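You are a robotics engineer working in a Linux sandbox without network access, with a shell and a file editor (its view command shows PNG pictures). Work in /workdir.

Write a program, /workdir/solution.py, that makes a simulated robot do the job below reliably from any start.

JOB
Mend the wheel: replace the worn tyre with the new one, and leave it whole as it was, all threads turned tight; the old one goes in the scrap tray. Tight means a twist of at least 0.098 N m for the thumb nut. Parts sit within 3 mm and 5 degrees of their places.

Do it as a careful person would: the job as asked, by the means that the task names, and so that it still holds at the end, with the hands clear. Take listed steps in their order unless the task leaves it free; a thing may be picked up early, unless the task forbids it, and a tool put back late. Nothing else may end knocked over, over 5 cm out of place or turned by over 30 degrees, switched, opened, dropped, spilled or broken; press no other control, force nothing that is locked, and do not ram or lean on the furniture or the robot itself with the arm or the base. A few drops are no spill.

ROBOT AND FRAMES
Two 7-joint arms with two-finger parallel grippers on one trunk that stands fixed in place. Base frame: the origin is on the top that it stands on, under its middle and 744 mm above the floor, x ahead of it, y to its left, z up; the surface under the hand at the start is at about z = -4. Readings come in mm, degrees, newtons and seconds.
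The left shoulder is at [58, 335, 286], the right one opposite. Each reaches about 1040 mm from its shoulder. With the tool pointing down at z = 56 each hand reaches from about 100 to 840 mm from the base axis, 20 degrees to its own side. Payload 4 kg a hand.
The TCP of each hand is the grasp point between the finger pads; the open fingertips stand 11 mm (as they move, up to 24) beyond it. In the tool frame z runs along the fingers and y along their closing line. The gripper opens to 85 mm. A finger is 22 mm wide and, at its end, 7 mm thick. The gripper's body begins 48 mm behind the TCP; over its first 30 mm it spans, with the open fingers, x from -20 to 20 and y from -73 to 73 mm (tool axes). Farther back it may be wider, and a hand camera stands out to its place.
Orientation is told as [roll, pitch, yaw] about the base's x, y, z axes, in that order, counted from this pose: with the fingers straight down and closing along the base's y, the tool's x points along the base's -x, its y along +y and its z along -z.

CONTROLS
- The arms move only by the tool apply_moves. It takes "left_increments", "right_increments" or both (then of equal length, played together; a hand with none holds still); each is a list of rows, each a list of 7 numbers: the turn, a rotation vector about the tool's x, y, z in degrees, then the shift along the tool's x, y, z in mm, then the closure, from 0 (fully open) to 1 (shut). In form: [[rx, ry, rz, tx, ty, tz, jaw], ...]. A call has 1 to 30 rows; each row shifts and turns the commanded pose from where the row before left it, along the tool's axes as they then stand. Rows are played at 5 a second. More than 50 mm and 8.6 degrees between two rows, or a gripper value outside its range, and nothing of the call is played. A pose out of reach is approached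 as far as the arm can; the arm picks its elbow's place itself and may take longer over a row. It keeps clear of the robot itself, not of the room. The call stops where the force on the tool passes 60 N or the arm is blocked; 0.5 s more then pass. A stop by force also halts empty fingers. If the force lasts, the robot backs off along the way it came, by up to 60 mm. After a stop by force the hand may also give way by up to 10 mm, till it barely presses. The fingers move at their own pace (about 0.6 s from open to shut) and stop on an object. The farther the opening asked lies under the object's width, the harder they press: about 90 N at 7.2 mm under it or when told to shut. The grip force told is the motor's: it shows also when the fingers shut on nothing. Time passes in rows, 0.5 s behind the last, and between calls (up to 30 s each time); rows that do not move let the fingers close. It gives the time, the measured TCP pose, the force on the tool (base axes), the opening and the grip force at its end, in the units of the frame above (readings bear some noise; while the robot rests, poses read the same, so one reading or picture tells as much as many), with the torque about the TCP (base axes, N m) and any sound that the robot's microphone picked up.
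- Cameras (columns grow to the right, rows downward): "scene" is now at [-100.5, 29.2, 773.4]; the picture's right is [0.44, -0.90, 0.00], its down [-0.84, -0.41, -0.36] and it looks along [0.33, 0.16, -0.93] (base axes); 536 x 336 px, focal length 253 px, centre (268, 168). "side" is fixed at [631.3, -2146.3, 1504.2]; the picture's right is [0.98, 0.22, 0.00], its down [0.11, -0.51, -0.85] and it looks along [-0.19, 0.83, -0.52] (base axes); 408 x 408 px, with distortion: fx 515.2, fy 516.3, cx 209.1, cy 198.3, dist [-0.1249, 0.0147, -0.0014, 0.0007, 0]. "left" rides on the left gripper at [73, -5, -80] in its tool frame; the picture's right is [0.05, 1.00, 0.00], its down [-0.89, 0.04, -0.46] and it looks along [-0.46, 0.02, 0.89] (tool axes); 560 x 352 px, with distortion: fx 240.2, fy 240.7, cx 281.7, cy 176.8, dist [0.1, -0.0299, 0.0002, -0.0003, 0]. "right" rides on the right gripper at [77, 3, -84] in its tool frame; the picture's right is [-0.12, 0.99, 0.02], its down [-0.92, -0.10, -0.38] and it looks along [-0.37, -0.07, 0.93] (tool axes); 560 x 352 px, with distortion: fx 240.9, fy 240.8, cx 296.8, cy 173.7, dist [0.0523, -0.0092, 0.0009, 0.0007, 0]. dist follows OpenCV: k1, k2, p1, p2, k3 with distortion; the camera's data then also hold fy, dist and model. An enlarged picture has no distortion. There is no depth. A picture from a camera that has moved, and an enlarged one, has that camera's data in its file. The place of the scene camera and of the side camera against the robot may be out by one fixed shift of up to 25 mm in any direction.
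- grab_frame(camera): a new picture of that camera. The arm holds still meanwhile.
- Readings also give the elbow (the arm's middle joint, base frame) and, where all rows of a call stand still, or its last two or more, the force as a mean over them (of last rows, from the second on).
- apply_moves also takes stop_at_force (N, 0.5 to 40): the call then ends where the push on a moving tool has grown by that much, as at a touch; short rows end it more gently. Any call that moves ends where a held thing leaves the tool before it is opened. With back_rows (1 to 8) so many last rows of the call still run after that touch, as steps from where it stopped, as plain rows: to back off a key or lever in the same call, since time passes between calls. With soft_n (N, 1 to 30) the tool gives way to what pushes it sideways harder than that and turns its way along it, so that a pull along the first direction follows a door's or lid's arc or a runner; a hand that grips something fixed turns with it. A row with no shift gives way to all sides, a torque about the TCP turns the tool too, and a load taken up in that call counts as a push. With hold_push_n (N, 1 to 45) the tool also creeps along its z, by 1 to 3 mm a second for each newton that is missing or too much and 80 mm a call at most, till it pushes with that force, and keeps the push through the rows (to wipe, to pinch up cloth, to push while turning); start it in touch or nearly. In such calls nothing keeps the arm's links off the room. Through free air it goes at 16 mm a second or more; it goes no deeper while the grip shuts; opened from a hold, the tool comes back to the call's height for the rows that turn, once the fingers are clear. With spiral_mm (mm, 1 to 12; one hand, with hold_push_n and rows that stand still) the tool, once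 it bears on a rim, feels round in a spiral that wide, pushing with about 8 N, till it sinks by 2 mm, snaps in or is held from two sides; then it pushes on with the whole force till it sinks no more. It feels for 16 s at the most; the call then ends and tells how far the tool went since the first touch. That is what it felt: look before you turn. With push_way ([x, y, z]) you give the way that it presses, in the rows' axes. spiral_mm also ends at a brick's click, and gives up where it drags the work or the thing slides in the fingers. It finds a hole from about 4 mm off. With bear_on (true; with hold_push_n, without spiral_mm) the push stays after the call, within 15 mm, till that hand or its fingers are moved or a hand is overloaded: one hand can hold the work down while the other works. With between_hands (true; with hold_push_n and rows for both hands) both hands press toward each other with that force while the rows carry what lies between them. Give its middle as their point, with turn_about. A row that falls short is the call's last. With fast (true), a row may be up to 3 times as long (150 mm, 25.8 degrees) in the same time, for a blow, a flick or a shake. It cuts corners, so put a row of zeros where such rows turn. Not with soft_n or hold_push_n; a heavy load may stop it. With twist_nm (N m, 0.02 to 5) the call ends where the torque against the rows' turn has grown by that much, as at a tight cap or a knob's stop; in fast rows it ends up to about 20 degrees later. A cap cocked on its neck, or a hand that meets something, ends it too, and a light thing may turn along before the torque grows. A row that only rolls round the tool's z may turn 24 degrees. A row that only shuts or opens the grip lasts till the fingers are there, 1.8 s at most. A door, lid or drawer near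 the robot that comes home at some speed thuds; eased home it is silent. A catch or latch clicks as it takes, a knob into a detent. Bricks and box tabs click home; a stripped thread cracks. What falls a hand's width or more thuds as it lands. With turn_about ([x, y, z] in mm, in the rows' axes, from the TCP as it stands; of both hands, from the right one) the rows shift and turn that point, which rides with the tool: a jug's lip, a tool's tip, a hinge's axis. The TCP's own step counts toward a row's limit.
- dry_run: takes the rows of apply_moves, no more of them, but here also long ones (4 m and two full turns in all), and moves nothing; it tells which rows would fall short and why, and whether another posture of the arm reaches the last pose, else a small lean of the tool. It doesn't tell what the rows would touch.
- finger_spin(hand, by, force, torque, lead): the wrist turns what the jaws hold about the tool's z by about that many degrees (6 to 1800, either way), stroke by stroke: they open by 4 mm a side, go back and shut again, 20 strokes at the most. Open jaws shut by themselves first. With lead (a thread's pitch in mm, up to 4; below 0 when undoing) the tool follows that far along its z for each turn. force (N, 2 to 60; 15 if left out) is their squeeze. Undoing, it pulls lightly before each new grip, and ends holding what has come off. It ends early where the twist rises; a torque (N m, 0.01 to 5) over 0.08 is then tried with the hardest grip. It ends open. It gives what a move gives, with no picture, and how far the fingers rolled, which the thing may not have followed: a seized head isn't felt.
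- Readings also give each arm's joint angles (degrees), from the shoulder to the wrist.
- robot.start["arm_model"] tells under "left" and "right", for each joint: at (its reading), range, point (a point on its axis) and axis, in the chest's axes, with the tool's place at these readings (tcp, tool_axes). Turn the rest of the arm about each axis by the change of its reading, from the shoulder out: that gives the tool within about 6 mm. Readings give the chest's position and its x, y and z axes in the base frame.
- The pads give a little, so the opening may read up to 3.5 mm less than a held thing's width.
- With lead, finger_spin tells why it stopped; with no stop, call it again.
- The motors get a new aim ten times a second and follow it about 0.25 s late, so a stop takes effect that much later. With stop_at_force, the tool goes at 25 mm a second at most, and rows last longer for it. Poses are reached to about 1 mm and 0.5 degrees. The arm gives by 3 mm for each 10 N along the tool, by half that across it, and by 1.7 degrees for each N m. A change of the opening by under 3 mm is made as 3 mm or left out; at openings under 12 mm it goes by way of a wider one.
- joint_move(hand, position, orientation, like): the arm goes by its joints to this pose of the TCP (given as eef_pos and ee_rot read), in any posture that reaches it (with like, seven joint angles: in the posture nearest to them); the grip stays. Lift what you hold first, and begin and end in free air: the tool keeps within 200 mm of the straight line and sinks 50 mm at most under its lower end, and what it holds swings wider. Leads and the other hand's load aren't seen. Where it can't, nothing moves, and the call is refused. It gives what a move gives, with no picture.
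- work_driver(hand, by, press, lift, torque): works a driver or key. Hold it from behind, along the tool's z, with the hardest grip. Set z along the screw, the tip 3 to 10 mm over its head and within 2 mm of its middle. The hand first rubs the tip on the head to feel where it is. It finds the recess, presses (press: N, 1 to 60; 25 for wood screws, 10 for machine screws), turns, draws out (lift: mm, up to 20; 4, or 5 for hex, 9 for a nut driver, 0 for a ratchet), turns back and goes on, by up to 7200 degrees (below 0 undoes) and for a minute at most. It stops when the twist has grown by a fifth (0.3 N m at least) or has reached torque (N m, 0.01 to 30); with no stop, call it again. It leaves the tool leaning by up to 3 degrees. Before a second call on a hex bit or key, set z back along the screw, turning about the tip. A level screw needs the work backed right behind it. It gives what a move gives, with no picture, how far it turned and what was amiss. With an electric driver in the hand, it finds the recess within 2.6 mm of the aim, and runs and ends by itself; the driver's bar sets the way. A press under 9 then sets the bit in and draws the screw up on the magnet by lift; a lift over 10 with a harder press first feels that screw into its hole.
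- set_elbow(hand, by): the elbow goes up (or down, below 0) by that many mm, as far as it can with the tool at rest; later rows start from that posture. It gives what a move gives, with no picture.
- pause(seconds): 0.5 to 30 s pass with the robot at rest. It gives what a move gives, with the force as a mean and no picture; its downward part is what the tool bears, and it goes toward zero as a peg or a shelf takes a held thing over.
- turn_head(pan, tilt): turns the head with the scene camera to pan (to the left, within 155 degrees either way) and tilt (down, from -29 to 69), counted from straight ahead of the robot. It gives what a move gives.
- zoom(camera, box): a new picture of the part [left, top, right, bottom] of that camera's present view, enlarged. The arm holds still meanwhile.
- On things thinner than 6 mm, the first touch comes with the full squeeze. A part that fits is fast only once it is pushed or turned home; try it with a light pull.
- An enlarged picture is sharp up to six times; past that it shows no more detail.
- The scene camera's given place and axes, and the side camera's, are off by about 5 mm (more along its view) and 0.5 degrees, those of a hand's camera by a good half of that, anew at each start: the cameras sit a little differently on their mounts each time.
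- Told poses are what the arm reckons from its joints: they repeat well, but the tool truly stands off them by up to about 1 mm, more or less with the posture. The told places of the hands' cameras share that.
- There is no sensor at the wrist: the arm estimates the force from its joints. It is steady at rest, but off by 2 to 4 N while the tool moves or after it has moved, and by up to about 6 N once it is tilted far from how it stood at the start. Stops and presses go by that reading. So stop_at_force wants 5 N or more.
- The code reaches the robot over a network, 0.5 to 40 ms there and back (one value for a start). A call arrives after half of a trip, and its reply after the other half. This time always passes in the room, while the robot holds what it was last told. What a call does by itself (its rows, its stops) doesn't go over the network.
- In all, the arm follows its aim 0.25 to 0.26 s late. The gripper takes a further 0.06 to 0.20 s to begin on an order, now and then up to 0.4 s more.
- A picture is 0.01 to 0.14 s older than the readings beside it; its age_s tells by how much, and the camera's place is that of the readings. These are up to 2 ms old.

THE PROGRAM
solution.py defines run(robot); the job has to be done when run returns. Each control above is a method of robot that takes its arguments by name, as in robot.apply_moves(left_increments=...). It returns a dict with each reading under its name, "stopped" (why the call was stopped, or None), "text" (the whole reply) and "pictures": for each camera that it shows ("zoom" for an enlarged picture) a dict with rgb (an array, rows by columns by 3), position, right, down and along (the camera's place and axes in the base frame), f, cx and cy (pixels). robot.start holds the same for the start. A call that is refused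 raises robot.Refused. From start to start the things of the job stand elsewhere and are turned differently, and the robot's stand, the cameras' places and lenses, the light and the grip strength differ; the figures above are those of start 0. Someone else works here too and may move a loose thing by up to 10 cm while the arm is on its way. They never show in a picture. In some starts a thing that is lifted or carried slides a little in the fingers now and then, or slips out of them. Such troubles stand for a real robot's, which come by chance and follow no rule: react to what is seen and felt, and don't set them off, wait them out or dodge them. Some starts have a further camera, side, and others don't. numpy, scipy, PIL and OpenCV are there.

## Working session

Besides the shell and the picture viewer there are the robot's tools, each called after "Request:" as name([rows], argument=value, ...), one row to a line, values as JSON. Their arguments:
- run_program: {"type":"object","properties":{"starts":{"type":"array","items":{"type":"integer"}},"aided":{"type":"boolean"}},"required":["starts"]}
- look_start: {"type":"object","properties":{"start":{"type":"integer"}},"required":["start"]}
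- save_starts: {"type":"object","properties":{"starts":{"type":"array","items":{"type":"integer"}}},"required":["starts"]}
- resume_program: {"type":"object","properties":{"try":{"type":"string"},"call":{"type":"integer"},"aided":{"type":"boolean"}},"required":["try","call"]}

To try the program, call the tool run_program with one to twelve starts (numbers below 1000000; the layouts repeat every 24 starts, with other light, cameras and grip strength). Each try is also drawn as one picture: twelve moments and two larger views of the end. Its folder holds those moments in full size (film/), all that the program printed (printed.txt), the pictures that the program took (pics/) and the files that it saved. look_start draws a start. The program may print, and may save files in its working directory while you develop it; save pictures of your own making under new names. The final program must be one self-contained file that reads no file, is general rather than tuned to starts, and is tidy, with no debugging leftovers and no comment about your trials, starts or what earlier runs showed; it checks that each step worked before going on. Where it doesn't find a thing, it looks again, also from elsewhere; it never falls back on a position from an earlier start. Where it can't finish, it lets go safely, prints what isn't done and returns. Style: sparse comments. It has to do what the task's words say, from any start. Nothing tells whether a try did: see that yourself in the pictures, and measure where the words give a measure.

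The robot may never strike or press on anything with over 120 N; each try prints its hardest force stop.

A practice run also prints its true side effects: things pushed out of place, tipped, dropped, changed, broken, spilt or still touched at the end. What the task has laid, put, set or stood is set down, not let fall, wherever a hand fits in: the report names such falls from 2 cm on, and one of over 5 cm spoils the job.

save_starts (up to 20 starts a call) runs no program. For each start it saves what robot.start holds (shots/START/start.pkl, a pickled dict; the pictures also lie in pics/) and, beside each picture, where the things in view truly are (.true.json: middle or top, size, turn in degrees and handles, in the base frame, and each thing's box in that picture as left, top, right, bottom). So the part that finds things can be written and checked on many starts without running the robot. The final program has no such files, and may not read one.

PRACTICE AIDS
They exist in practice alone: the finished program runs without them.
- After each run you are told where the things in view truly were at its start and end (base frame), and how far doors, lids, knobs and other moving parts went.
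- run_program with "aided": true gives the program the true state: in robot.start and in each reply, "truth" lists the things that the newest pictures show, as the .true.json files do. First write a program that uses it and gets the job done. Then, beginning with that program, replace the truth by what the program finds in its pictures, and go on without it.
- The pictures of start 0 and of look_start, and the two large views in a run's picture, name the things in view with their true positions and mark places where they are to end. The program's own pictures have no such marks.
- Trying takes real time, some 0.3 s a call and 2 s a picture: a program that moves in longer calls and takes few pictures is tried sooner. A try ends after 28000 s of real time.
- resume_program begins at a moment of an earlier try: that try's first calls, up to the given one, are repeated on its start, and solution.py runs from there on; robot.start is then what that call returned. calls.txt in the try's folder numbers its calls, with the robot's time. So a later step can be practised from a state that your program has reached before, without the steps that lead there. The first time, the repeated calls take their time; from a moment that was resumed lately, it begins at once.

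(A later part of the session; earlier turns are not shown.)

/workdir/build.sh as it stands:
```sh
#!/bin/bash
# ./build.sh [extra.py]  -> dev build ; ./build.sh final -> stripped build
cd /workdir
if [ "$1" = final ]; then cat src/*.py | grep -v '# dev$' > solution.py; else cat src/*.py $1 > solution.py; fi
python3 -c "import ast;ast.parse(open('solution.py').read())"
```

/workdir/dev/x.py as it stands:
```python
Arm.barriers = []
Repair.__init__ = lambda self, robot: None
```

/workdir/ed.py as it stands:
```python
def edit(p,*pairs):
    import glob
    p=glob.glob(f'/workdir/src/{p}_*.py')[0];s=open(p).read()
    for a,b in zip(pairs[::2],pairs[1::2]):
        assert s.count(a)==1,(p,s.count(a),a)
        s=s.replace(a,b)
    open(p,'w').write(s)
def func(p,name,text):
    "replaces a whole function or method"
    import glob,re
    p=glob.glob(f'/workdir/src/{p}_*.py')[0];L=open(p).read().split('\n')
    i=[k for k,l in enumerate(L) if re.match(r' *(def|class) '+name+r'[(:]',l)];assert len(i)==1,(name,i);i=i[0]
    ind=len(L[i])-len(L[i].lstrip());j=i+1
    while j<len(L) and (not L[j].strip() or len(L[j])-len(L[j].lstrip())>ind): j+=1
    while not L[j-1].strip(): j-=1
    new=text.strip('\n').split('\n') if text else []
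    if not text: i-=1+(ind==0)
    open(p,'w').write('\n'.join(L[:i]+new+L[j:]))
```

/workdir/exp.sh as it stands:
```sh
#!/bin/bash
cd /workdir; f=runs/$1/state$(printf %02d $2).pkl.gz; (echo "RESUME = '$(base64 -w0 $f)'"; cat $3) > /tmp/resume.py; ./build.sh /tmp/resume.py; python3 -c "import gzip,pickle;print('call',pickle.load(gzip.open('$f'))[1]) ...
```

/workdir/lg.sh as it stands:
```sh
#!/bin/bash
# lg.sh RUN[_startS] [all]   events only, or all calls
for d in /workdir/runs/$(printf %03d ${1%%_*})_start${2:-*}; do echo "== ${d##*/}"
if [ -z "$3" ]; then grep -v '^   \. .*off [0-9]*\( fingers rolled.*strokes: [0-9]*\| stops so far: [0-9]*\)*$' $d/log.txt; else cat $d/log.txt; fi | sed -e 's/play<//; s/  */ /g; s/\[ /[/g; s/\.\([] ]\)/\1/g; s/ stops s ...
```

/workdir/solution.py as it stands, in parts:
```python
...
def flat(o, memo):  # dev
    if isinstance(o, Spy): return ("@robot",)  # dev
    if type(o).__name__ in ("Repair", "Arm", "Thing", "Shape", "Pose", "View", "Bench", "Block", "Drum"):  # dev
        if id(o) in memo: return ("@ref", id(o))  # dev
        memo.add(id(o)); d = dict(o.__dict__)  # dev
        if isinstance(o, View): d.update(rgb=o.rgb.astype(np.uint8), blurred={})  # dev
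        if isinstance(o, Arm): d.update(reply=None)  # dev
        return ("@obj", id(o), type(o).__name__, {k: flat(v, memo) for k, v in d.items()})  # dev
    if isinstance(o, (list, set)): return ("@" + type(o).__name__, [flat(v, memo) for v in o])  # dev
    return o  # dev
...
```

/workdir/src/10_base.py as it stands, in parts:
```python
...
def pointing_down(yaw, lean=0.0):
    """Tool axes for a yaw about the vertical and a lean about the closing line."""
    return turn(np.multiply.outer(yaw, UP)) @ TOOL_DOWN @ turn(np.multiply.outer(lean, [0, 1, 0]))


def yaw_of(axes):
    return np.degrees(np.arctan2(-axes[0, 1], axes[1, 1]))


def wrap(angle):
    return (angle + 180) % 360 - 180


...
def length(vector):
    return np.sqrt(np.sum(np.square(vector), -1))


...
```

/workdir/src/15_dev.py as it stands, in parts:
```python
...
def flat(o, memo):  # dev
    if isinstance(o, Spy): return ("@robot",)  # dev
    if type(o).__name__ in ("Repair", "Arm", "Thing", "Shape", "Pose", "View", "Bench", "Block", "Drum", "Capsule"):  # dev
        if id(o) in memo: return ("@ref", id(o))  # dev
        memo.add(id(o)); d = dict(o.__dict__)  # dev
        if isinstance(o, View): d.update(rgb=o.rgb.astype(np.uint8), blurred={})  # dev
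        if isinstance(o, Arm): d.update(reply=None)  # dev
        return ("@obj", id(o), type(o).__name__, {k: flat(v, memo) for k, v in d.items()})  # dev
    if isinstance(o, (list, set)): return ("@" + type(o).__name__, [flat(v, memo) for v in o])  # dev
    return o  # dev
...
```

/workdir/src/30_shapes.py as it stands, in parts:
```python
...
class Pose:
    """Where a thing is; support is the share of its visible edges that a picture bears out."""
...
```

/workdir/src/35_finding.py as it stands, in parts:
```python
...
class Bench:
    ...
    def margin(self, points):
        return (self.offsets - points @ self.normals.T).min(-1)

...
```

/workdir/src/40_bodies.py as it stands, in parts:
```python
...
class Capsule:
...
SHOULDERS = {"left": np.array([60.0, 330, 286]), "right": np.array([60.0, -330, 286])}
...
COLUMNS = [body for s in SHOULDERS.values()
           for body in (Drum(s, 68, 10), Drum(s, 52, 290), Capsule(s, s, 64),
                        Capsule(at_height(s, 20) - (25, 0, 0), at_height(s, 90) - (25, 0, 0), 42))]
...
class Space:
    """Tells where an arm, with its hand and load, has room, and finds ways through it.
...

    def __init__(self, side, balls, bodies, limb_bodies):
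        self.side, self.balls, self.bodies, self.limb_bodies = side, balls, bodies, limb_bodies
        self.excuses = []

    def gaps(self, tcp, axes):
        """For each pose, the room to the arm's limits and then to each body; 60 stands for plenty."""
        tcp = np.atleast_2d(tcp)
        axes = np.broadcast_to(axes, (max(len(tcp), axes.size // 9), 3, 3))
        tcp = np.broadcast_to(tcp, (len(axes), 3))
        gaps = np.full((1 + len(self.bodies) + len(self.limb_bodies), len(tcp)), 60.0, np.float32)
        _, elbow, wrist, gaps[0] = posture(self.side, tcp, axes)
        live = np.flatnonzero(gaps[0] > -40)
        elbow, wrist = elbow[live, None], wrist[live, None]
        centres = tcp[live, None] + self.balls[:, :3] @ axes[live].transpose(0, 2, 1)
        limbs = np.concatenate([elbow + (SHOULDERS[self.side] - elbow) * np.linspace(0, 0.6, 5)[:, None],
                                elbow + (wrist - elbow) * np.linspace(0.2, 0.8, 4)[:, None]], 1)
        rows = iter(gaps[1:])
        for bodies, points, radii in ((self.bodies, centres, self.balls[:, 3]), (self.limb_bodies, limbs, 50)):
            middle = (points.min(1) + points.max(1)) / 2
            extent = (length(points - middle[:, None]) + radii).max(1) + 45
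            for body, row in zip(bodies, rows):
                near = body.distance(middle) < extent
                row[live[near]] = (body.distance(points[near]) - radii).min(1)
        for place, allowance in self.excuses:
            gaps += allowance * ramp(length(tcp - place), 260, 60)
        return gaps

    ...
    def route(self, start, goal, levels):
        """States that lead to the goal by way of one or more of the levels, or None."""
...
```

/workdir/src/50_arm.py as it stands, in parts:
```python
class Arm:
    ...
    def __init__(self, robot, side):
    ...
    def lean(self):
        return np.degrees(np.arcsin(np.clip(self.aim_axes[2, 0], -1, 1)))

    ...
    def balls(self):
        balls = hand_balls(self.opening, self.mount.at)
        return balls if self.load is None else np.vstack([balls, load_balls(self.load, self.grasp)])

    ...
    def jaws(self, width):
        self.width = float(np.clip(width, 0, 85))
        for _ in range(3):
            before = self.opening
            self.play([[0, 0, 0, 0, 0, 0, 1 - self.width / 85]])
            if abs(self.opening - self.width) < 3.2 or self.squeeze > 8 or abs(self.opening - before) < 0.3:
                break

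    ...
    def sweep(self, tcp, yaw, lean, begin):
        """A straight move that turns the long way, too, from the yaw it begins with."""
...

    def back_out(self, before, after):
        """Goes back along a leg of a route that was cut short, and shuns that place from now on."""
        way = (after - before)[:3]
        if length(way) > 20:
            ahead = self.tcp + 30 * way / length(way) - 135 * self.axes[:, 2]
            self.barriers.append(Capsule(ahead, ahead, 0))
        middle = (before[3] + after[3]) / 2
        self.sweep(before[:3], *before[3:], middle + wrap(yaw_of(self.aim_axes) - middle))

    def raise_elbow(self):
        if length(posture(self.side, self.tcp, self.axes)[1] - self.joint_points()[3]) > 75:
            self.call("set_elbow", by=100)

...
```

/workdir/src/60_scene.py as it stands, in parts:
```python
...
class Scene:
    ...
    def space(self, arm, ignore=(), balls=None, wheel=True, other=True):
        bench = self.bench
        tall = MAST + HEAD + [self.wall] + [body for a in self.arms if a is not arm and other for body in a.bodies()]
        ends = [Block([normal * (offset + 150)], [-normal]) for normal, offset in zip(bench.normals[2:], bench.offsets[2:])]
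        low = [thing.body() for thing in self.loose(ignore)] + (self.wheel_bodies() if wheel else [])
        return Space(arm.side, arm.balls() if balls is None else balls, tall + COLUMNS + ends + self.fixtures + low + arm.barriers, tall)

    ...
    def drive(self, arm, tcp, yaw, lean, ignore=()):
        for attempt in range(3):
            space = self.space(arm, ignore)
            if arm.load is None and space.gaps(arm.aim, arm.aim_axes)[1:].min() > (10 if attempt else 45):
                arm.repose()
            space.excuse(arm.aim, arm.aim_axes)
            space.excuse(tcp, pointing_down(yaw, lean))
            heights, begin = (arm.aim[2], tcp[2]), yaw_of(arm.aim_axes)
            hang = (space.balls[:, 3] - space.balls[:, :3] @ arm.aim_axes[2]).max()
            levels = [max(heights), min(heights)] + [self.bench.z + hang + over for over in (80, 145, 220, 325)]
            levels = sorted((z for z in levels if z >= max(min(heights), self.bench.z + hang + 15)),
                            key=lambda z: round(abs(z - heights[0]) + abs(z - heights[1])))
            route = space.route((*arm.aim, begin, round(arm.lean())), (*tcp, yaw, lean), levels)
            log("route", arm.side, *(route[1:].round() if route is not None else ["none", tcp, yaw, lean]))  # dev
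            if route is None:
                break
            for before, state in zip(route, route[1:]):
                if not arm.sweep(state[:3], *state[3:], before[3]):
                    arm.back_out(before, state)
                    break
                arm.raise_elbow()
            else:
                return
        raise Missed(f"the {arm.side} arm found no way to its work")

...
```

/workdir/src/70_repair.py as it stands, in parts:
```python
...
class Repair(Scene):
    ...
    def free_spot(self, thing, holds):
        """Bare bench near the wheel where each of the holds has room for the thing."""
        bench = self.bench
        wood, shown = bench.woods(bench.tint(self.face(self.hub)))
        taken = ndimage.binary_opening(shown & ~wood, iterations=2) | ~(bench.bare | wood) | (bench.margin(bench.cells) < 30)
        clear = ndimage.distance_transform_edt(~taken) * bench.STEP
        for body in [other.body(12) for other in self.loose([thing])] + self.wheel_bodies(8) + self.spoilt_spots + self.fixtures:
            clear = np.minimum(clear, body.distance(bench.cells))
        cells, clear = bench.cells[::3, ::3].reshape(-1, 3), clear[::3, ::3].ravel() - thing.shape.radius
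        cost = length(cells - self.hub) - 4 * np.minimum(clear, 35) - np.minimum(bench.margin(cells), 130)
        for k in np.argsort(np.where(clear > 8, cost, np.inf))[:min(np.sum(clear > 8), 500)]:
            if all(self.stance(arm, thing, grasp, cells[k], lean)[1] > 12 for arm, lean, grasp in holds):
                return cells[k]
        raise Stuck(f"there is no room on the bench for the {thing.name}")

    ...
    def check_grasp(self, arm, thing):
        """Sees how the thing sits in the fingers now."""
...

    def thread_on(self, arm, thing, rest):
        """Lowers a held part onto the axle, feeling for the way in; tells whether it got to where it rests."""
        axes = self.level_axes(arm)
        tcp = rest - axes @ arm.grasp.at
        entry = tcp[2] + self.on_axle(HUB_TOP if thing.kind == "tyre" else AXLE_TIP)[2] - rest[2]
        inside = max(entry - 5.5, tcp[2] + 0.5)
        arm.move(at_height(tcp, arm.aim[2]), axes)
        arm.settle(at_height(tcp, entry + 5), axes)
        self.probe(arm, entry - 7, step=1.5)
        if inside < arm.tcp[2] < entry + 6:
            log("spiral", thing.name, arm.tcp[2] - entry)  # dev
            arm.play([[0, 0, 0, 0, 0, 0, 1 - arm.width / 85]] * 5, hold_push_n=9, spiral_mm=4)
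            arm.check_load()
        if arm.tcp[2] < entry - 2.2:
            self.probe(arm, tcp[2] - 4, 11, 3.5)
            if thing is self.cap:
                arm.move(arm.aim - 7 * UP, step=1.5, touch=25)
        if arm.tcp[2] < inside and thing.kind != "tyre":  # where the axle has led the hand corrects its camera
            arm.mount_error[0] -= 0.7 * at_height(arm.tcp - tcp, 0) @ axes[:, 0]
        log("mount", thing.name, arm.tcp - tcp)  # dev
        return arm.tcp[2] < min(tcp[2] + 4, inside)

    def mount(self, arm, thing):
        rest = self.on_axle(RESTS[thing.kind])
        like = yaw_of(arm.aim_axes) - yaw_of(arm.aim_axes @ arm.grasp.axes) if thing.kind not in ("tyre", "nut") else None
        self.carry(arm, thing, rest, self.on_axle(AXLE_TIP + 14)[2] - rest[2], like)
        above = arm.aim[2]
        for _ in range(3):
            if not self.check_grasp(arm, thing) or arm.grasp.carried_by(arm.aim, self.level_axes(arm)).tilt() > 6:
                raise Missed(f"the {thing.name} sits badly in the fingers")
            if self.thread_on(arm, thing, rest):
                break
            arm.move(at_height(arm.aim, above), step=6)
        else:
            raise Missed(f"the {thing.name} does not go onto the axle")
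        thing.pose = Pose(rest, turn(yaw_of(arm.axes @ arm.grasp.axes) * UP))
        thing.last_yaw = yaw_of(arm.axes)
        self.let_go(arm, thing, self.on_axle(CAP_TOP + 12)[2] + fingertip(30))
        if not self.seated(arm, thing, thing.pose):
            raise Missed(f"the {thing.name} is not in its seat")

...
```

```bash
cd /workdir && Q='s/xxx//' W=240 ./lg.sh 46 3001 all | sed -n '12,48p'; ./lg.sh 46 3001 | grep -c "route right none"; ./lg.sh 46 3001 | tail -8
```

```text
  192 r 500.0 jaws<clasp [52.8 151.5 101.2] -157 F [-1.5 0.2 0.4] op 23.7 19.7 q [90 37 -1 96 1 48 -69] off 10
  193 r 501.1 jaws<clasp [52.8 151.5 101.2] -157 F [-1.6 0.2 0.3] op 23.7 53.9 q [90 37 -1 96 1 48 -69] off 10
  194 r 503.2 move<probe [52.5 151.8 137.7] -157 F [-0.9 0.2 -1.1] op 23.7 54.2 q [90 34 -2 94 1 53 -69] off 10
route right [-20 156 138 -72 0] [-59 292 42 -15 0]
  199 r 509.3 move [-20 156.2 136.9] -72 F [0.2 -0.1 -0.1] op 23.7 54.2 q [84 37 -24 91 18 56 -6] off 73
  200 r 511.4 move [-52.9 272.8 54.5] -23 F [-1.3 -1.2 -0.7] op 23.7 54.2 q [86 59 -32 66 31 63 38] off 99 right OOR: row 8 (row 8: the arm would meet the other arm; short by 21.0 mm and 7.0 degrees)
  201 r 513.5 move [-21.1 156.3 138.8] -72 F [-0.5 -0.2 -0.6] op 23.7 54.3 q [85 37 -24 90 18 57 -7] off 72
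route right [-20 156 138 -72 0] [-59 292 138 -15 0] [-59 292 42 -15 0]
  202 r 515.7 move [-58.4 290.1 138 ] -16 F [-0.9 -0.3 -0.5] op 23.7 54.3 q [87 57 -35 55 30 76 48] off 91
  203 r 517.1 call<raise_elbow<drive [-58.6 289.8 137.9] -16 F [-0.6 0.2 -1 ] op 23.7 54.3 q [93 54 -19 55 15 74 55] off 50 right OOR: row 1
  204 r 517.9 move [-58.5 290.2 126.4] -16 F [-2 0.6 -1.7] op 23.7 54.1 q [93 54 -19 56 16 72 55] off 51 right OOR: row 1 (row 1: the arm would meet the other arm; short by 12.0 mm and 0.0 degrees)
  205 r 518.6 move [-59.1 291.3 137 ] -15 F [-2 0.1 -1.9] op 23.7 54.1 q [93 54 -19 55 16 73 56] off 51
route right [-59 292 138 -15 0] [-59 292 138 -15 0] [-59 292 42 -15 0]
  206 r 519.3 move [-58.5 290.9 125.2] -15 F [-3.3 0.1 -0.2] op 23.7 54.1 q [93 54 -19 56 16 71 55] off 51 right OOR: row 1 (row 1: the arm would meet the other arm; short by 12.0 mm and 0.0 degrees)
  207 r 520.0 move [-59.1 292.3 134.5] -15 F [-2.2 -0.9 -0.8] op 23.7 53.8 q [93 54 -19 55 16 73 56] off 51
TROUBLE the right arm found no way to its work
route right [-76 296 137 18 0] [-76 240 137 36 0] [8 100 137 -72 0] [176 44 103 -126 0] [157 22 42 -127 0]
  212 r 524.4 move [-59.1 292.3 134.6] -15 F [-2 -1.3 -0.5] op 23.7 53.9 q [93 54 -19 55 16 73 56] off 52 right OOR: row 1 (row 1: the arm would meet the other arm; short by 3.0 mm and 6.0 degrees)
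  213 r 525.1 move [-58.7 292.1 135.3] -15 F [-1.9 -1.2 -0.8] op 23.7 53.3 q [93 54 -19 54 16 74 56] off 51
route right [-76 296 137 18 0] [-76 240 137 36 0] [8 100 137 -72 0] [176 44 103 -126 0] [157 22 42 -127 0]
  214 r 526.8 move [-58.7 292.1 135.3] -15 F [-1.8 -1.3 -0.8] op 23.7 54.6 q [93 54 -19 54 16 74 56] off 51 right OOR: row 1 (row 1: the arm would meet the other arm; short by 4.0 mm and 7.0 degrees)
  215 r 527.5 move [-58.7 292.1 135.4] -15 F [-2.1 -1.3 -1 ] op 23.7 53.7 q [93 54 -19 54 16 74 56] off 51
route right [-76 296 136 18 0] [-76 240 136 36 0] [8 100 136 -72 0] [176 44 103 -126 0] [157 22 42 -127 0]
  216 r 529.2 move [-58.7 292.1 135.4] -15 F [-1.8 -1.2 -0.8] op 23.7 54.9 q [93 54 -19 54 16 74 56] off 51 right OOR: row 1 (row 1: the arm would meet the other arm; short by 4.0 mm and 7.0 degrees)
  217 r 529.9 move [-59.2 291.9 136.2] -15 F [-1.6 -0.8 -1.4] op 23.7 54.1 q [93 54 -19 55 16 73 56] off 51
route right [-76 296 136 18 0] [-76 240 136 36 0] [8 100 136 -72 0] [176 44 103 -126 0] [157 22 42 -127 0]
  222 r 534.2 move [-59 292 136.2] -15 F [-1.9 -0.6 -1.6] op 23.7 54.3 q [93 54 -19 55 16 73 56] off 52 right OOR: row 1 (row 1: the arm would meet the other arm; short by 3.0 mm and 6.0 degrees)
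route right [-76 296 136 18 0] [-76 240 136 36 0] [8 100 136 -72 0] [176 44 103 -126 0] [157 22 42 -127 0]
  223 r 535.7 move [-59 292 136.2] -15 F [-1.7 -0.6 -1.5] op 23.7 54.1 q [93 54 -19 55 16 73 56] off 52 right OOR: row 1 (row 1: the arm would meet the other arm; short by 4.0 mm and 7.0 degrees)
route right [-76 296 136 18 0] [-76 240 136 36 0] [8 100 136 -72 0] [176 44 103 -126 0] [157 22 42 -127 0]
  224 r 537.3 move [-59 292.1 136.2] -15 F [-1.6 -0.7 -1.7] op 23.7 53.6 q [93 54 -19 55 16 73 56] off 52 right OOR: row 1 (row 1: the arm would meet the other arm; short by 4.0 mm and 7.0 degrees)
TROUBLE the right arm found no way to its work
route right [-76 296 136 18 0] [-76 240 136 36 0] [8 100 136 -72 0] [176 44 103 -126 0] [157 22 42 -127 0]
  229 r 541.7 move [-59 292 136.2] -15 F [-1.7 -0.5 -1.5] op 23.7 53.9 q [93 54 -19 55 16 73 56] off 52 right OOR: row 1 (row 1: the arm would meet the other arm; short by 4.0 mm and 7.0 degrees)
route right [-76 296 136 18 0] [-76 240 136 36 0] [8 100 136 -72 0] [176 44 103 -126 0] [157 22 42 -127 0]
  230 r 543.4 move [-59 292 136.2] -15 F [-1.7 -0.8 -1.6] op 23.7 54.3 q [93 54 -19 55 16 73 56] off 52 right OOR: row 1 (row 1: the arm would meet the other arm; short by 4.0 mm and 7.0 degrees)
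route right [-76 296 136 18 0] [-76 240 136 36 0] [8 100 136 -72 0] [176 44 103 -126 0] [157 22 42 -127 0]
0
route right [-76 296 136 18 0] [-76 240 136 36 0] [8 100 136 -72 0] [176 44 103 -126 0] [157 22 42 -127 0]
  376 r 703.5 move [-59 292 136.2] -15 F [-1.7 -0.8 -1.7] op 23.7 53.5 right OOR: row 1 (row 1: the arm would meet the other arm; short by 4.0 mm and 7.0 degrees)
route right [-76 296 136 18 0] [-76 240 136 36 0] [8 100 136 -72 0] [176 44 103 -126 0] [157 22 42 -127 0]
  377 r 705.2 move [-59 292 136.2] -15 F [-1.7 -0.8 -1.4] op 23.7 54.0 right OOR: row 1 (row 1: the arm would meet the other arm; short by 4.0 mm and 7.0 degrees)
route right [-76 296 136 18 0] [-76 240 136 36 0] [8 100 136 -72 0] [176 44 103 -126 0] [157 22 42 -127 0]
  378 r 707.0 move [-59 292 136.2] -15 F [-1.7 -0.9 -1.5] op 23.7 54.0 right OOR: row 1 (row 1: the arm would meet the other arm; short by 4.0 mm and 7.0 degrees)
  379 r 708.5 move<probe [-59.2 292.3 125.3] -15 F [-2.2 -0.7 0.2] op 23.7 53.9 right OOR: row 5 (row 5: the arm would meet the other arm; short by 3.0 mm and 0.0 degrees)
route right [64 100 168 -18 0] [204 44 168 -54 0] [456 -208 335 -162 0] [434 -264 335 -170 0]
```

```bash
cd /workdir && cat > /tmp/e.py <<'E'
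from ed import *
edit(60, '''            for before, state in zip(route, route[1:]):
                if not arm.sweep(state[:3], *state[3:], before[3]):
                    arm.back_out(before, state)
                    break
                arm.raise_elbow()
            else:
                return
''', '''            if arm.follow(route):
                return
''',
'''        return Space(arm.side, arm.balls() if balls is None else balls, tall + COLUMNS + ends + self.fixtures + low + arm.barriers, tall)''',
'''        return Space(arm, arm.balls() if balls is None else balls, tall + COLUMNS + ends + self.fixtures + low, tall)''')
func(50, 'back_out', '''
    def follow(self, route):
        """Goes along a route; if it is cut short, goes back and shuns that pose from now on."""
        for k in range(1, len(route)):
            if not self.sweep(route[k, :3], *route[k, 3:], route[k - 1, 3]):
                way, middle = route[k] - route[k - 1], route[k - 1:k + 1, 3].mean()
                route[k] = *self.tcp, middle + wrap(yaw_of(self.axes) - middle), self.lean()
                ahead = route[k] + 36 * way / (length(way * [1, 1, 1, 1.4, 1.4]) + 1e-9)
                self.barriers.append(Pose(ahead[:3], pointing_down(*ahead[3:])))
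                while k and self.sweep(route[k - 1, :3], *route[k - 1, 3:], route[k, 3]):
                    k -= 1
                return False
            self.raise_elbow()
        return True
''')
edit(40, '''    def __init__(self, side, balls, bodies, limb_bodies):
        self.side, self.balls, self.bodies, self.limb_bodies = side, balls, bodies, limb_bodies
        self.excuses = []
''', '''    def __init__(self, arm, balls, bodies, limb_bodies):
        self.side, self.balls, self.bodies, self.limb_bodies = arm.side, balls, bodies, limb_bodies
        self.barriers, self.excuses = arm.barriers, []
''', '''        live = np.flatnonzero(gaps[0] > -40)
''', '''        for pose in self.barriers:
            gaps[0] = np.minimum(gaps[0], np.hypot(length(tcp - pose.at), 80 * length(axes[..., 0] - pose.axes[:, 0])) - 25)
        live = np.flatnonzero(gaps[0] > -40)
''')
edit(15, '"Block", "Drum", "Capsule"):', '"Block", "Drum"):')
E
PYTHONPATH=. python3 /tmp/e.py && grep -n "Space(" src/*.py t*.py | head; ./exp.sh 044_start3001 3 dev/x.py
```

```text
src/60_scene.py:67:        return Space(arm, arm.balls() if balls is None else balls, tall + COLUMNS + ends + self.fixtures + low, tall)
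call 184
```

Request:
resume_program(try="044_start3001", call=184, aided=true)

```text
start 3001: the program ran to its end; ended at 1229 s after 425 calls; force stops 0; side effects: none; picture: runs/047_start3001/film.png
truly, at the start (base frame, mm): new tyre middle [-163.0, 364.0, 3.0], turned -96.0 degrees; outer rim middle [52.0, 152.0, 54.0], turned 134.0 degrees; reflector ring middle [52.0, 152.0, 59.0], turned 134.0 degrees; thumb nut middle [52.0, 152.0, 91.0], turned 134.0 degrees; axle cap middle [52.0, 152.0, 104.0], turned 134.0 degrees; worn tyre middle [52.0, 152.0, 36.0], turned 134.0 degrees; scrap tray top [345.0, -155.0, -6.0], turned -172.0 degrees; scrap tray middle [345.0, -155.0, 2.0], turned -172.0 degrees
truly, at the end (base frame, mm): new tyre middle [52.0, 152.0, 36.0], turned -51.0 degrees; outer rim middle [53.0, 152.0, 54.0], turned 134.0 degrees; reflector ring middle [52.0, 151.0, 59.0], turned 134.0 degrees; flanged bush middle [52.0, 152.0, 69.0], turned 135.0 degrees; axle spacer middle [52.0, 152.0, 81.0], turned 135.0 degrees; thumb nut middle [52.0, 152.0, 91.0], turned 41.0 degrees; axle cap middle [52.0, 152.0, 104.0], turned 135.0 degrees; worn tyre middle [338.0, -151.0, 7.0], turned 135.0 degrees; scrap tray top [346.0, -155.0, -6.0], turned -172.0 degrees; scrap tray middle [346.0, -155.0, 2.0], turned -172.0 degrees
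The wheel is mended and the worn tyre is in the scrap tray.
```

```bash
cd /workdir && ./lg.sh 47 3001 | grep -E "TROUBLE|meet|^STEP|^mount|^spiral|^set down" | cut -c1-150 | head -60; for s in 2026 2028 2029 2033 3000; do ./lg.sh 44 $s | grep -E "^bench touch|^mount|^spiral|^adjust" | tail -n +3 | tr '\n' ';'; echo; done
```

```text
STEP take off the spacer call 184 real 0
  200 r 512.2 move [-47.4 264.1 45.8] -2 F [-0.8 -0.1 -1.8] op 23.7 53.7 right OOR: row 10 (row 10: the arm would meet the other arm; short by 5.0 mm 
  204 r 523.2 move [-52.6 272.6 57.3] -23 F [-1 -0.5 -0.3] op 23.7 53.8 right OOR: row 8 (row 8: the arm would meet the other arm; short by 21.0 mm an
  209 r 534.7 move [-52.9 273.7 56.3] -23 F [-0.2 0.1 -0.1] op 23.7 54.6 right OOR: row 8 (row 8: the arm would meet the other arm; short by 21.0 mm a
TROUBLE the right arm found no way to its work
set down spacer [0.5 0.5 0 ] True
set down spacer [0.4 -0.1 -0.1] True
STEP take off the outer rim call 251 real 95
set down outer rim [-0.5 0.4 -0.1] True
STEP put the worn tyre in the scrap tray call 274 real 137
set down worn tyre [0.2 0.6 -0.3] True
STEP fit the new tyre call 305 real 178
mount new tyre [1 0.3 -0.5]
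STEP refit the outer rim call 333 real 218
TROUBLE the rim slipped out of the fingers
mount outer rim [1.6 0.4 4.2]
mount outer rim [0.9 0.1 4.5]
mount outer rim [0.7 0.2 4.3]
TROUBLE the outer rim does not go onto the axle
set down outer rim [0 0.8 4.3] True
spiral outer rim 0.02
mount outer rim [-3.3 -1.8 0.1]
STEP refit the spacer call 438 real 442
mount spacer [-0.2 0.6 0 ]
STEP refit the thumb nut call 463 real 473
mount thumb nut [-0.3 -0.2 1.1]
STEP tighten the thumb nut call 488 real 495
STEP refit the axle cap call 564 real 778
mount axle cap [0.2 -0.1 -3.4]
STEP press the axle cap home call 594 real 814
bench touch 1.74;adjust [0.3 0 -0.7 -0 -0.3 0 81.9 144.9 25.8] 962 0.33 111.62 -6.58;spiral new tyre -3.56;mount new tyre [2.7 0.5 -1.7];mount outer rim [0.2 0.3 -0.1];mount spacer [-0.1 0.4 -0.1];mount thumb nut [0.6 -0.3 1.4];mount axle cap [0.1 0.4 -2.4];
bench touch 0.95;adjust [3.2 3.1 -3 0 0 -0 160.4 -167 29.8] 990 0.3 118.22 -3.48;mount new tyre [-0.1 -0.7 -0.4];mount outer rim [0.3 -0.3 0.3];mount spacer [0.1 -0.6 -0.1];mount thumb nut [-0.1 -0.2 -0.5];mount axle cap [-0 -1.3 -2.3];
bench touch 2.29;adjust [-2 0.3 7.6 -0 -0.2 0 170.7 -46.7 30.7] 941 0.35 114.72 -0.98;mount new tyre [0.1 -0.6 -0.6];mount outer rim [0.6 0.2 0.2];mount spacer [0.6 0.3 -0.2];spiral thumb nut -2.53;mount thumb nut [-2 -0.7 -2.5];mount axle cap [0.4 -1.2 -2.2];
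bench touch 0.85;adjust [-0.2 1.1 -1.3 0.2 -0.3 0 65.1 -182.2 32 ] 994 0.28 120.72 -1.48;spiral new tyre -5.15;mount new tyre [3.7 1.5 -0 ];mount outer rim [-0.5 -0.1 -0.3];mount spacer [0.2 -0.2 -0.1];mount thumb nut [0 -0.1 -1.1];mount axle cap [-0.3 -0.6 -4.3];
bench touch 2.07;adjust [-3.7 0.7 5.8 0.2 -0.1 -0 121 184.1 27.9] 937 0.32 111.52 -3.58;spiral new tyre -4.59;mount new tyre [-0.6 -1.4 -1.4];mount outer rim [-0.3 0.1 0.1];mount spacer [-0.1 0.3 0.2];mount thumb nut [0.6 0 1.4];mount axle cap [0.2 -0 -2.2];
```

```bash
cd /workdir && cat > /tmp/e.py <<'E'
from ed import *
edit(40, 'Capsule(s, s, 64),', 'Capsule(s, s, 76),')
edit(70, '''        cost = length(cells - self.hub) - 4 * np.minimum(clear, 35) - np.minimum(bench.margin(cells), 130)
''', '''        cost = (length(cells - self.hub) - 4 * np.minimum(clear, 35) - np.minimum(bench.margin(cells), 130)
                - np.minimum(length((cells - SHOULDERS[self.helper.side])[:, :2]), 220))
''',
'''    def thread_on(self, arm, thing, rest):''', '''    def thread_on(self, arm, thing, rest, slack):''',
'''        inside = max(entry - 5.5, tcp[2] + 0.5)
''', '''        inside = max(entry - (2.2 if thing.kind == "tyre" else 5.5), tcp[2] + 0.5)
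''',
'min(tcp[2] + 4, inside)', 'min(tcp[2] + slack, inside)',
'''        for _ in range(3):
            if not self.check_grasp(arm, thing) or''', '''        for slack in (4, 6, 7):
            if not self.check_grasp(arm, thing) or''',
'self.thread_on(arm, thing, rest)', 'self.thread_on(arm, thing, rest, slack)')
E
PYTHONPATH=. python3 /tmp/e.py && grep -n "COLUMNS" src/*.py | cut -c1-170; ./build.sh
```

```text
src/40_bodies.py:49:COLUMNS = [body for s in SHOULDERS.values()
src/60_scene.py:67:        return Space(arm, arm.balls() if balls is None else balls, tall + COLUMNS + ends + self.fixtures + low, tall)
src/60_scene.py:72:        for body in MAST + COLUMNS + self.arms[0].bodies() + self.arms[1].bodies():
src/60_scene.py:86:        for body in MAST + COLUMNS:
src/60_scene.py:124:                   for body in rivals + MAST + COLUMNS + [Drum(self.hub, 45, 60)] + self.fixtures[:1])
src/60_scene.py:238:            usable = (room > 12) & (askew < 24) & (np.min([body.distance(sight).min(1) for body in MAST + COLUMNS], 0) > 5)
```

Request:
run_program(starts=[3001,3002,3003,3004,3005,3006,3007,3008,3009,3010,3011,3012], aided=true)

```text
start 3001: the program ran to its end; ended at 1121 s after 509 calls; force stops 0; side effects: none; picture: runs/048_start3001/film.png
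truly, at the start (base frame, mm): new tyre middle [-163.0, 364.0, 3.0], turned -96.0 degrees; outer rim middle [52.0, 152.0, 54.0], turned 134.0 degrees; reflector ring middle [52.0, 152.0, 59.0], turned 134.0 degrees; thumb nut middle [52.0, 152.0, 91.0], turned 134.0 degrees; axle cap middle [52.0, 152.0, 104.0], turned 134.0 degrees; worn tyre middle [52.0, 152.0, 36.0], turned 134.0 degrees; scrap tray top [345.0, -155.0, -6.0], turned -172.0 degrees; scrap tray middle [345.0, -155.0, 2.0], turned -172.0 degrees
truly, at the end (base frame, mm): inner rim middle [52.0, 152.0, 27.0], turned 134.0 degrees; new tyre middle [53.0, 152.0, 36.0], turned 122.0 degrees; outer rim middle [52.0, 152.0, 54.0], turned 135.0 degrees; reflector ring middle [52.0, 151.0, 59.0], turned 135.0 degrees; flanged bush middle [52.0, 152.0, 69.0], turned 135.0 degrees; axle spacer middle [53.0, 152.0, 81.0], turned 135.0 degrees; thumb nut middle [52.0, 152.0, 91.0], turned -175.0 degrees; axle cap middle [52.0, 152.0, 104.0], turned 134.0 degrees; worn tyre middle [346.0, -155.0, 7.0], turned 150.0 degrees; scrap tray top [345.0, -155.0, -6.0], turned -172.0 degrees; scrap tray middle [345.0, -155.0, 2.0], turned -172.0 degrees
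The wheel is mended and the worn tyre is in the scrap tray.

start 3002: the program ran to its end; ended at 1049 s after 493 calls; force stops 0; side effects: none; picture: runs/048_start3002/film.png
truly, at the start (base frame, mm): new tyre middle [259.0, 380.0, 7.0], turned -27.0 degrees; outer rim middle [155.0, 135.0, 59.0], turned -96.0 degrees; reflector ring middle [155.0, 135.0, 64.0], turned -96.0 degrees; thumb nut middle [155.0, 135.0, 96.0], turned -96.0 degrees; axle cap middle [155.0, 135.0, 110.0], turned -96.0 degrees; worn tyre middle [155.0, 135.0, 41.0], turned -96.0 degrees; scrap tray top [235.0, -122.0, -1.0], turned -139.0 degrees; wheel leaflet middle [506.0, 16.0, 130.0], turned -92.0 degrees; scrap tray middle [235.0, -122.0, 7.0], turned -139.0 degrees
truly, at the end (base frame, mm): new tyre middle [156.0, 135.0, 41.0], turned -87.0 degrees; outer rim middle [155.0, 135.0, 59.0], turned -96.0 degrees; reflector ring middle [155.0, 136.0, 64.0], turned -96.0 degrees; flanged bush middle [155.0, 135.0, 74.0], turned -96.0 degrees; axle spacer middle [155.0, 135.0, 86.0], turned -97.0 degrees; thumb nut middle [155.0, 135.0, 96.0], turned -24.0 degrees; axle cap middle [155.0, 135.0, 111.0], turned -96.0 degrees; worn tyre middle [231.0, -119.0, 11.0], turned -73.0 degrees; scrap tray top [235.0, -122.0, -1.0], turned -139.0 degrees; oil can middle [495.0, -450.0, 81.0], turned -156.0 degrees
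The wheel is mended and the worn tyre is in the scrap tray.

start 3003: the program ran to its end; ended at 305 s after 246 calls; force stops 0; side effects: none; picture: runs/048_start3003/film.png
truly, at the start (base frame, mm): new tyre middle [161.0, -18.0, 11.0], turned -60.0 degrees; outer rim middle [118.0, 191.0, 60.0], turned 94.0 degrees; reflector ring middle [118.0, 191.0, 65.0], turned 94.0 degrees; thumb nut middle [118.0, 191.0, 97.0], turned -176.0 degrees; axle cap middle [118.0, 191.0, 109.0], turned 94.0 degrees; worn tyre middle [118.0, 191.0, 44.0], turned 94.0 degrees; scrap tray top [111.0, 574.0, 3.0], turned 89.0 degrees
truly, at the end (base frame, mm): new tyre middle [161.0, -18.0, 11.0], turned -60.0 degrees; outer rim middle [118.0, 191.0, 60.0], turned 94.0 degrees; reflector ring middle [118.0, 191.0, 65.0], turned 94.0 degrees; flanged bush middle [118.0, 191.0, 75.0], turned 94.0 degrees; axle spacer middle [118.0, 191.0, 86.0], turned 94.0 degrees; thumb nut middle [118.0, 191.0, 97.0], turned -176.0 degrees; axle cap middle [118.0, 191.0, 109.0], turned 94.0 degrees; worn tyre middle [118.0, 191.0, 44.0], turned 94.0 degrees; scrap tray top [111.0, 574.0, 3.0], turned 89.0 degrees; scrap tray middle [111.0, 574.0, 11.0], turned 89.0 degrees
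Stopped: the axle cap does not come off. Not done: pull off the axle cap; undo the thumb nut; take off the spacer; take off the outer rim; put the worn tyre in the scrap tray; fit the new tyre; refit the outer rim; refit the spacer; refit the thumb nut; tighten the thumb nut; refit the axle cap; press the axle cap home.

start 3004: the program ran to its end; ended at 1070 s after 498 calls; force stops 0; side effects: none; picture: runs/048_start3004/film.png
truly, at the start (base frame, mm): new tyre middle [-153.0, 124.0, 8.0], turned -125.0 degrees; outer rim middle [104.0, -127.0, 56.0], turned -45.0 degrees; reflector ring middle [104.0, -127.0, 61.0], turned -45.0 degrees; thumb nut middle [104.0, -127.0, 91.0], turned -45.0 degrees; worn tyre middle [104.0, -127.0, 40.0], turned -45.0 degrees; scrap tray top [265.0, -331.0, 0.0], turned -51.0 degrees; wheel leaflet middle [319.0, 83.0, 132.0], turned -55.0 degrees; scrap tray middle [265.0, -331.0, 8.0], turned -51.0 degrees
truly, at the end (base frame, mm): new tyre middle [104.0, -127.0, 40.0], turned -170.0 degrees; outer rim middle [104.0, -127.0, 56.0], turned -45.0 degrees; reflector ring middle [104.0, -127.0, 61.0], turned -46.0 degrees; flanged bush middle [104.0, -127.0, 70.0], turned -45.0 degrees; axle spacer middle [105.0, -126.0, 82.0], turned -38.0 degrees; thumb nut middle [104.0, -127.0, 91.0], turned 137.0 degrees; axle cap middle [104.0, -127.0, 104.0], turned -45.0 degrees; worn tyre middle [263.0, -332.0, 12.0], turned -31.0 degrees; scrap tray top [265.0, -331.0, 0.0], turned -51.0 degrees; wheel leaflet middle [319.0, 83.0, 132.0], turned -55.0 degrees; scrap tray middle [265.0, -331.0, 8.0], turned -51.0 degrees
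The wheel is mended and the worn tyre is in the scrap tray.

start 3005: the program ran to its end; ended at 1263 s after 632 calls; force stops 0; side effects: none; picture: runs/048_start3005/film.png
truly, at the start (base frame, mm): new tyre middle [144.0, -105.0, 10.0], turned 180.0 degrees; outer rim middle [273.0, -308.0, 58.0], turned -40.0 degrees; reflector ring middle [273.0, -308.0, 63.0], turned -40.0 degrees; flanged bush middle [273.0, -308.0, 72.0], turned -40.0 degrees; thumb nut middle [273.0, -308.0, 93.0], turned -40.0 degrees; axle cap middle [273.0, -308.0, 106.0], turned -40.0 degrees; worn tyre middle [273.0, -308.0, 41.0], turned -40.0 degrees; scrap tray top [478.0, -555.0, 1.0], turned -44.0 degrees; wheel leaflet middle [473.0, -67.0, 131.0], turned -43.0 degrees; scrap tray middle [478.0, -555.0, 9.0], turned -44.0 degrees
truly, at the end (base frame, mm): new tyre middle [273.0, -309.0, 41.0], turned 180.0 degrees; outer rim middle [273.0, -308.0, 58.0], turned -40.0 degrees; reflector ring middle [273.0, -308.0, 63.0], turned -40.0 degrees; flanged bush middle [273.0, -308.0, 72.0], turned -40.0 degrees; axle spacer middle [273.0, -308.0, 83.0], turned -27.0 degrees; thumb nut middle [273.0, -308.0, 93.0], turned 5.0 degrees; axle cap middle [273.0, -308.0, 106.0], turned -39.0 degrees; worn tyre middle [478.0, -551.0, 13.0], turned -17.0 degrees; scrap tray top [478.0, -555.0, 1.0], turned -44.0 degrees; wheel leaflet middle [473.0, -67.0, 131.0], turned -43.0 degrees; scrap tray middle [478.0, -555.0, 9.0], turned -44.0 degrees
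The wheel is mended and the worn tyre is in the scrap tray.

start 3006: the program ran to its end; ended at 1092 s after 516 calls; force stops 0; side effects: none; picture: runs/048_start3006/film.png
truly, at the start (base frame, mm): new tyre middle [194.0, -483.0, 2.0], turned 102.0 degrees; outer rim middle [164.0, -89.0, 51.0], turned -83.0 degrees; reflector ring middle [164.0, -89.0, 56.0], turned -83.0 degrees; flanged bush middle [164.0, -89.0, 66.0], turned -83.0 degrees; thumb nut middle [164.0, -89.0, 87.0], turned -83.0 degrees; axle cap middle [164.0, -89.0, 100.0], turned -83.0 degrees; worn tyre middle [164.0, -89.0, 34.0], turned -83.0 degrees; scrap tray top [152.0, 122.0, -6.0], turned -85.0 degrees; wheel leaflet middle [427.0, -15.0, 113.0], turned -85.0 degrees
truly, at the end (base frame, mm): new tyre middle [164.0, -89.0, 34.0], turned 82.0 degrees; outer rim middle [164.0, -88.0, 51.0], turned -83.0 degrees; reflector ring middle [164.0, -88.0, 56.0], turned -83.0 degrees; flanged bush middle [164.0, -88.0, 66.0], turned -83.0 degrees; axle spacer middle [164.0, -89.0, 77.0], turned -83.0 degrees; thumb nut middle [164.0, -89.0, 87.0], turned 139.0 degrees; axle cap middle [164.0, -89.0, 100.0], turned -85.0 degrees; worn tyre middle [147.0, 128.0, 6.0], turned 150.0 degrees; scrap tray top [152.0, 122.0, -6.0], turned -85.0 degrees; oil can middle [566.0, -515.0, 76.0], turned -124.0 degrees
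The wheel is mended and the worn tyre is in the scrap tray.

start 3007: the program ran to its end; ended at 991 s after 473 calls; force stops 0; side effects: none; picture: runs/048_start3007/film.png
truly, at the start (base frame, mm): new tyre middle [269.0, -249.0, 7.0], turned -59.0 degrees; outer rim middle [172.0, -2.0, 55.0], turned 84.0 degrees; reflector ring middle [172.0, -2.0, 60.0], turned 84.0 degrees; thumb nut middle [172.0, -2.0, 91.0], turned 84.0 degrees; axle cap middle [172.0, -2.0, 104.0], turned 84.0 degrees; worn tyre middle [172.0, -2.0, 39.0], turned 84.0 degrees; scrap tray top [227.0, 187.0, -2.0], turned 61.0 degrees; scrap tray middle [227.0, 187.0, 6.0], turned 61.0 degrees
truly, at the end (base frame, mm): new tyre middle [171.0, -2.0, 39.0], turned -58.0 degrees; outer rim middle [172.0, -2.0, 55.0], turned 83.0 degrees; reflector ring middle [172.0, -2.0, 60.0], turned 83.0 degrees; flanged bush middle [172.0, -2.0, 70.0], turned 83.0 degrees; axle spacer middle [172.0, -3.0, 81.0], turned 84.0 degrees; thumb nut middle [172.0, -2.0, 91.0], turned 61.0 degrees; axle cap middle [172.0, -2.0, 104.0], turned 84.0 degrees; worn tyre middle [220.0, 185.0, 11.0], turned 61.0 degrees; scrap tray top [227.0, 188.0, -2.0], turned 62.0 degrees; oil can middle [-158.0, 573.0, 92.0], turned 91.0 degrees
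The wheel is mended and the worn tyre is in the scrap tray.

start 3008: the program ran to its end; ended at 1051 s after 502 calls; force stops 0; side effects: none; picture: runs/048_start3008/film.png
truly, at the start (base frame, mm): new tyre middle [249.0, 449.0, 7.0], turned -63.0 degrees; outer rim middle [135.0, 173.0, 55.0], turned -89.0 degrees; reflector ring middle [135.0, 173.0, 60.0], turned -89.0 degrees; thumb nut middle [135.0, 173.0, 90.0], turned -89.0 degrees; axle cap middle [135.0, 173.0, 103.0], turned -89.0 degrees; worn tyre middle [135.0, 173.0, 38.0], turned -89.0 degrees; scrap tray top [276.0, -172.0, -2.0], turned -88.0 degrees; wheel leaflet middle [494.0, 75.0, 123.0], turned -93.0 degrees; scrap tray middle [276.0, -172.0, 6.0], turned -88.0 degrees
truly, at the end (base frame, mm): new tyre middle [135.0, 173.0, 38.0], turned -64.0 degrees; outer rim middle [135.0, 173.0, 55.0], turned -89.0 degrees; reflector ring middle [135.0, 173.0, 60.0], turned -89.0 degrees; flanged bush middle [135.0, 173.0, 69.0], turned -89.0 degrees; axle spacer middle [135.0, 174.0, 80.0], turned -89.0 degrees; thumb nut middle [135.0, 173.0, 90.0], turned -18.0 degrees; axle cap middle [135.0, 173.0, 103.0], turned -89.0 degrees; worn tyre middle [276.0, -170.0, 10.0], turned -59.0 degrees; scrap tray top [276.0, -172.0, -2.0], turned -88.0 degrees; oil can middle [574.0, -350.0, 82.0], turned -72.0 degrees
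The wheel is mended and the worn tyre is in the scrap tray.

start 3009: the program ran to its end; ended at 1653 s after 826 calls; force stops 0; side effects: none; picture: runs/048_start3009/film.png
truly, at the start (base frame, mm): new tyre middle [168.0, 28.0, 6.0], turned -125.0 degrees; outer rim middle [88.0, -185.0, 54.0], turned -94.0 degrees; reflector ring middle [88.0, -185.0, 60.0], turned -94.0 degrees; thumb nut middle [88.0, -185.0, 90.0], turned -94.0 degrees; axle cap middle [88.0, -185.0, 103.0], turned -94.0 degrees; worn tyre middle [88.0, -185.0, 38.0], turned -94.0 degrees; scrap tray top [22.0, -562.0, -3.0], turned -119.0 degrees; wheel leaflet middle [407.0, -152.0, 121.0], turned -81.0 degrees; oil can middle [375.0, -771.0, 90.0], turned -136.0 degrees
truly, at the end (base frame, mm): new tyre middle [87.0, -185.0, 38.0], turned -148.0 degrees; outer rim middle [87.0, -185.0, 54.0], turned -95.0 degrees; reflector ring middle [87.0, -185.0, 60.0], turned -95.0 degrees; flanged bush middle [87.0, -185.0, 69.0], turned -95.0 degrees; thumb nut middle [88.0, -185.0, 90.0], turned -68.0 degrees; axle cap middle [87.0, -97.0, 1.0], turned -75.0 degrees; worn tyre middle [23.0, -564.0, 10.0], turned -160.0 degrees; scrap tray top [22.0, -562.0, -3.0], turned -119.0 degrees; oil can middle [375.0, -771.0, 90.0], turned -136.0 degrees; scrap tray middle [22.0, -562.0, 5.0], turned -119.0 degrees
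Stopped: the axle cap is no longer where it was. Not done: refit the axle cap; press the axle cap home.

start 3010: the program ran to its end; ended at 1109 s after 513 calls; force stops 0; side effects: none; picture: runs/048_start3010/film.png
truly, at the start (base frame, mm): new tyre middle [180.0, 491.0, 6.0], turned 127.0 degrees; outer rim middle [83.0, 145.0, 55.0], turned -91.0 degrees; reflector ring middle [83.0, 145.0, 60.0], turned -91.0 degrees; thumb nut middle [83.0, 145.0, 91.0], turned -91.0 degrees; axle cap middle [83.0, 145.0, 104.0], turned -91.0 degrees; worn tyre middle [83.0, 145.0, 38.0], turned -91.0 degrees; scrap tray top [9.0, -165.0, -3.0], turned -91.0 degrees; wheel leaflet middle [358.0, 72.0, 120.0], turned -96.0 degrees
truly, at the end (base frame, mm): inner rim middle [83.0, 145.0, 29.0], turned -89.0 degrees; new tyre middle [82.0, 146.0, 38.0], turned 0.0 degrees; outer rim middle [83.0, 145.0, 55.0], turned -90.0 degrees; reflector ring middle [83.0, 144.0, 60.0], turned -90.0 degrees; flanged bush middle [83.0, 145.0, 70.0], turned -90.0 degrees; axle spacer middle [83.0, 145.0, 81.0], turned -90.0 degrees; thumb nut middle [83.0, 145.0, 91.0], turned -127.0 degrees; axle cap middle [83.0, 145.0, 104.0], turned -88.0 degrees; worn tyre middle [13.0, -164.0, 10.0], turned -104.0 degrees; scrap tray top [9.0, -165.0, -3.0], turned -91.0 degrees; oil can middle [484.0, -356.0, 82.0], turned -128.0 degrees
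The wheel is mended and the worn tyre is in the scrap tray.

start 3011: the program ran to its end; ended at 986 s after 473 calls; force stops 0; side effects: none; picture: runs/048_start3011/film.png
truly, at the start (base frame, mm): new tyre middle [177.0, 48.0, 8.0], turned 168.0 degrees; outer rim middle [176.0, -158.0, 57.0], turned -84.0 degrees; reflector ring middle [176.0, -158.0, 63.0], turned -84.0 degrees; thumb nut middle [176.0, -158.0, 94.0], turned -84.0 degrees; axle cap middle [176.0, -158.0, 107.0], turned -84.0 degrees; worn tyre middle [176.0, -158.0, 41.0], turned -84.0 degrees; scrap tray top [280.0, -398.0, -1.0], turned -77.0 degrees; wheel leaflet middle [516.0, -162.0, 128.0], turned -84.0 degrees; scrap tray middle [280.0, -398.0, 8.0], turned -77.0 degrees; oil can middle [571.0, -696.0, 96.0], turned -145.0 degrees
truly, at the end (base frame, mm): new tyre middle [177.0, -159.0, 41.0], turned 175.0 degrees; outer rim middle [176.0, -159.0, 57.0], turned -85.0 degrees; reflector ring middle [176.0, -159.0, 63.0], turned -85.0 degrees; flanged bush middle [176.0, -159.0, 72.0], turned -85.0 degrees; thumb nut middle [176.0, -158.0, 94.0], turned 27.0 degrees; axle cap middle [176.0, -158.0, 107.0], turned -85.0 degrees; worn tyre middle [282.0, -403.0, 12.0], turned 119.0 degrees; scrap tray top [280.0, -398.0, -1.0], turned -77.0 degrees; oil can middle [571.0, -696.0, 96.0], turned -145.0 degrees; scrap tray middle [280.0, -398.0, 8.0], turned -77.0 degrees
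The wheel is mended and the worn tyre is in the scrap tray.

start 3012: the program ran to its end; ended at 1094 s after 537 calls; force stops 0; side effects: none; picture: runs/048_start3012/film.png
truly, at the start (base frame, mm): new tyre middle [161.0, 81.0, 9.0], turned 68.0 degrees; outer rim middle [161.0, -167.0, 60.0], turned -93.0 degrees; reflector ring middle [161.0, -167.0, 65.0], turned -93.0 degrees; flanged bush middle [161.0, -167.0, 75.0], turned -93.0 degrees; thumb nut middle [161.0, -167.0, 98.0], turned -93.0 degrees; axle cap middle [161.0, -167.0, 111.0], turned -93.0 degrees; worn tyre middle [161.0, -167.0, 43.0], turned -93.0 degrees; wheel leaflet middle [455.0, -118.0, 129.0], turned -94.0 degrees; oil can middle [537.0, -646.0, 87.0], turned -128.0 degrees; scrap tray middle [178.0, -516.0, 9.0], turned -95.0 degrees
truly, at the end (base frame, mm): new tyre middle [160.0, -167.0, 43.0], turned 74.0 degrees; outer rim middle [161.0, -167.0, 60.0], turned -94.0 degrees; reflector ring middle [160.0, -166.0, 65.0], turned -93.0 degrees; flanged bush middle [161.0, -167.0, 75.0], turned -94.0 degrees; axle spacer middle [161.0, -168.0, 87.0], turned -70.0 degrees; thumb nut middle [161.0, -167.0, 98.0], turned -152.0 degrees; axle cap middle [161.0, -167.0, 111.0], turned -93.0 degrees; worn tyre middle [178.0, -512.0, 13.0], turned -36.0 degrees; scrap tray top [179.0, -517.0, 0.0], turned -96.0 degrees; oil can middle [537.0, -646.0, 87.0], turned -128.0 degrees; scrap tray middle [179.0, -517.0, 9.0], turned -96.0 degrees
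The wheel is mended and the worn tyre is in the scrap tray.
```

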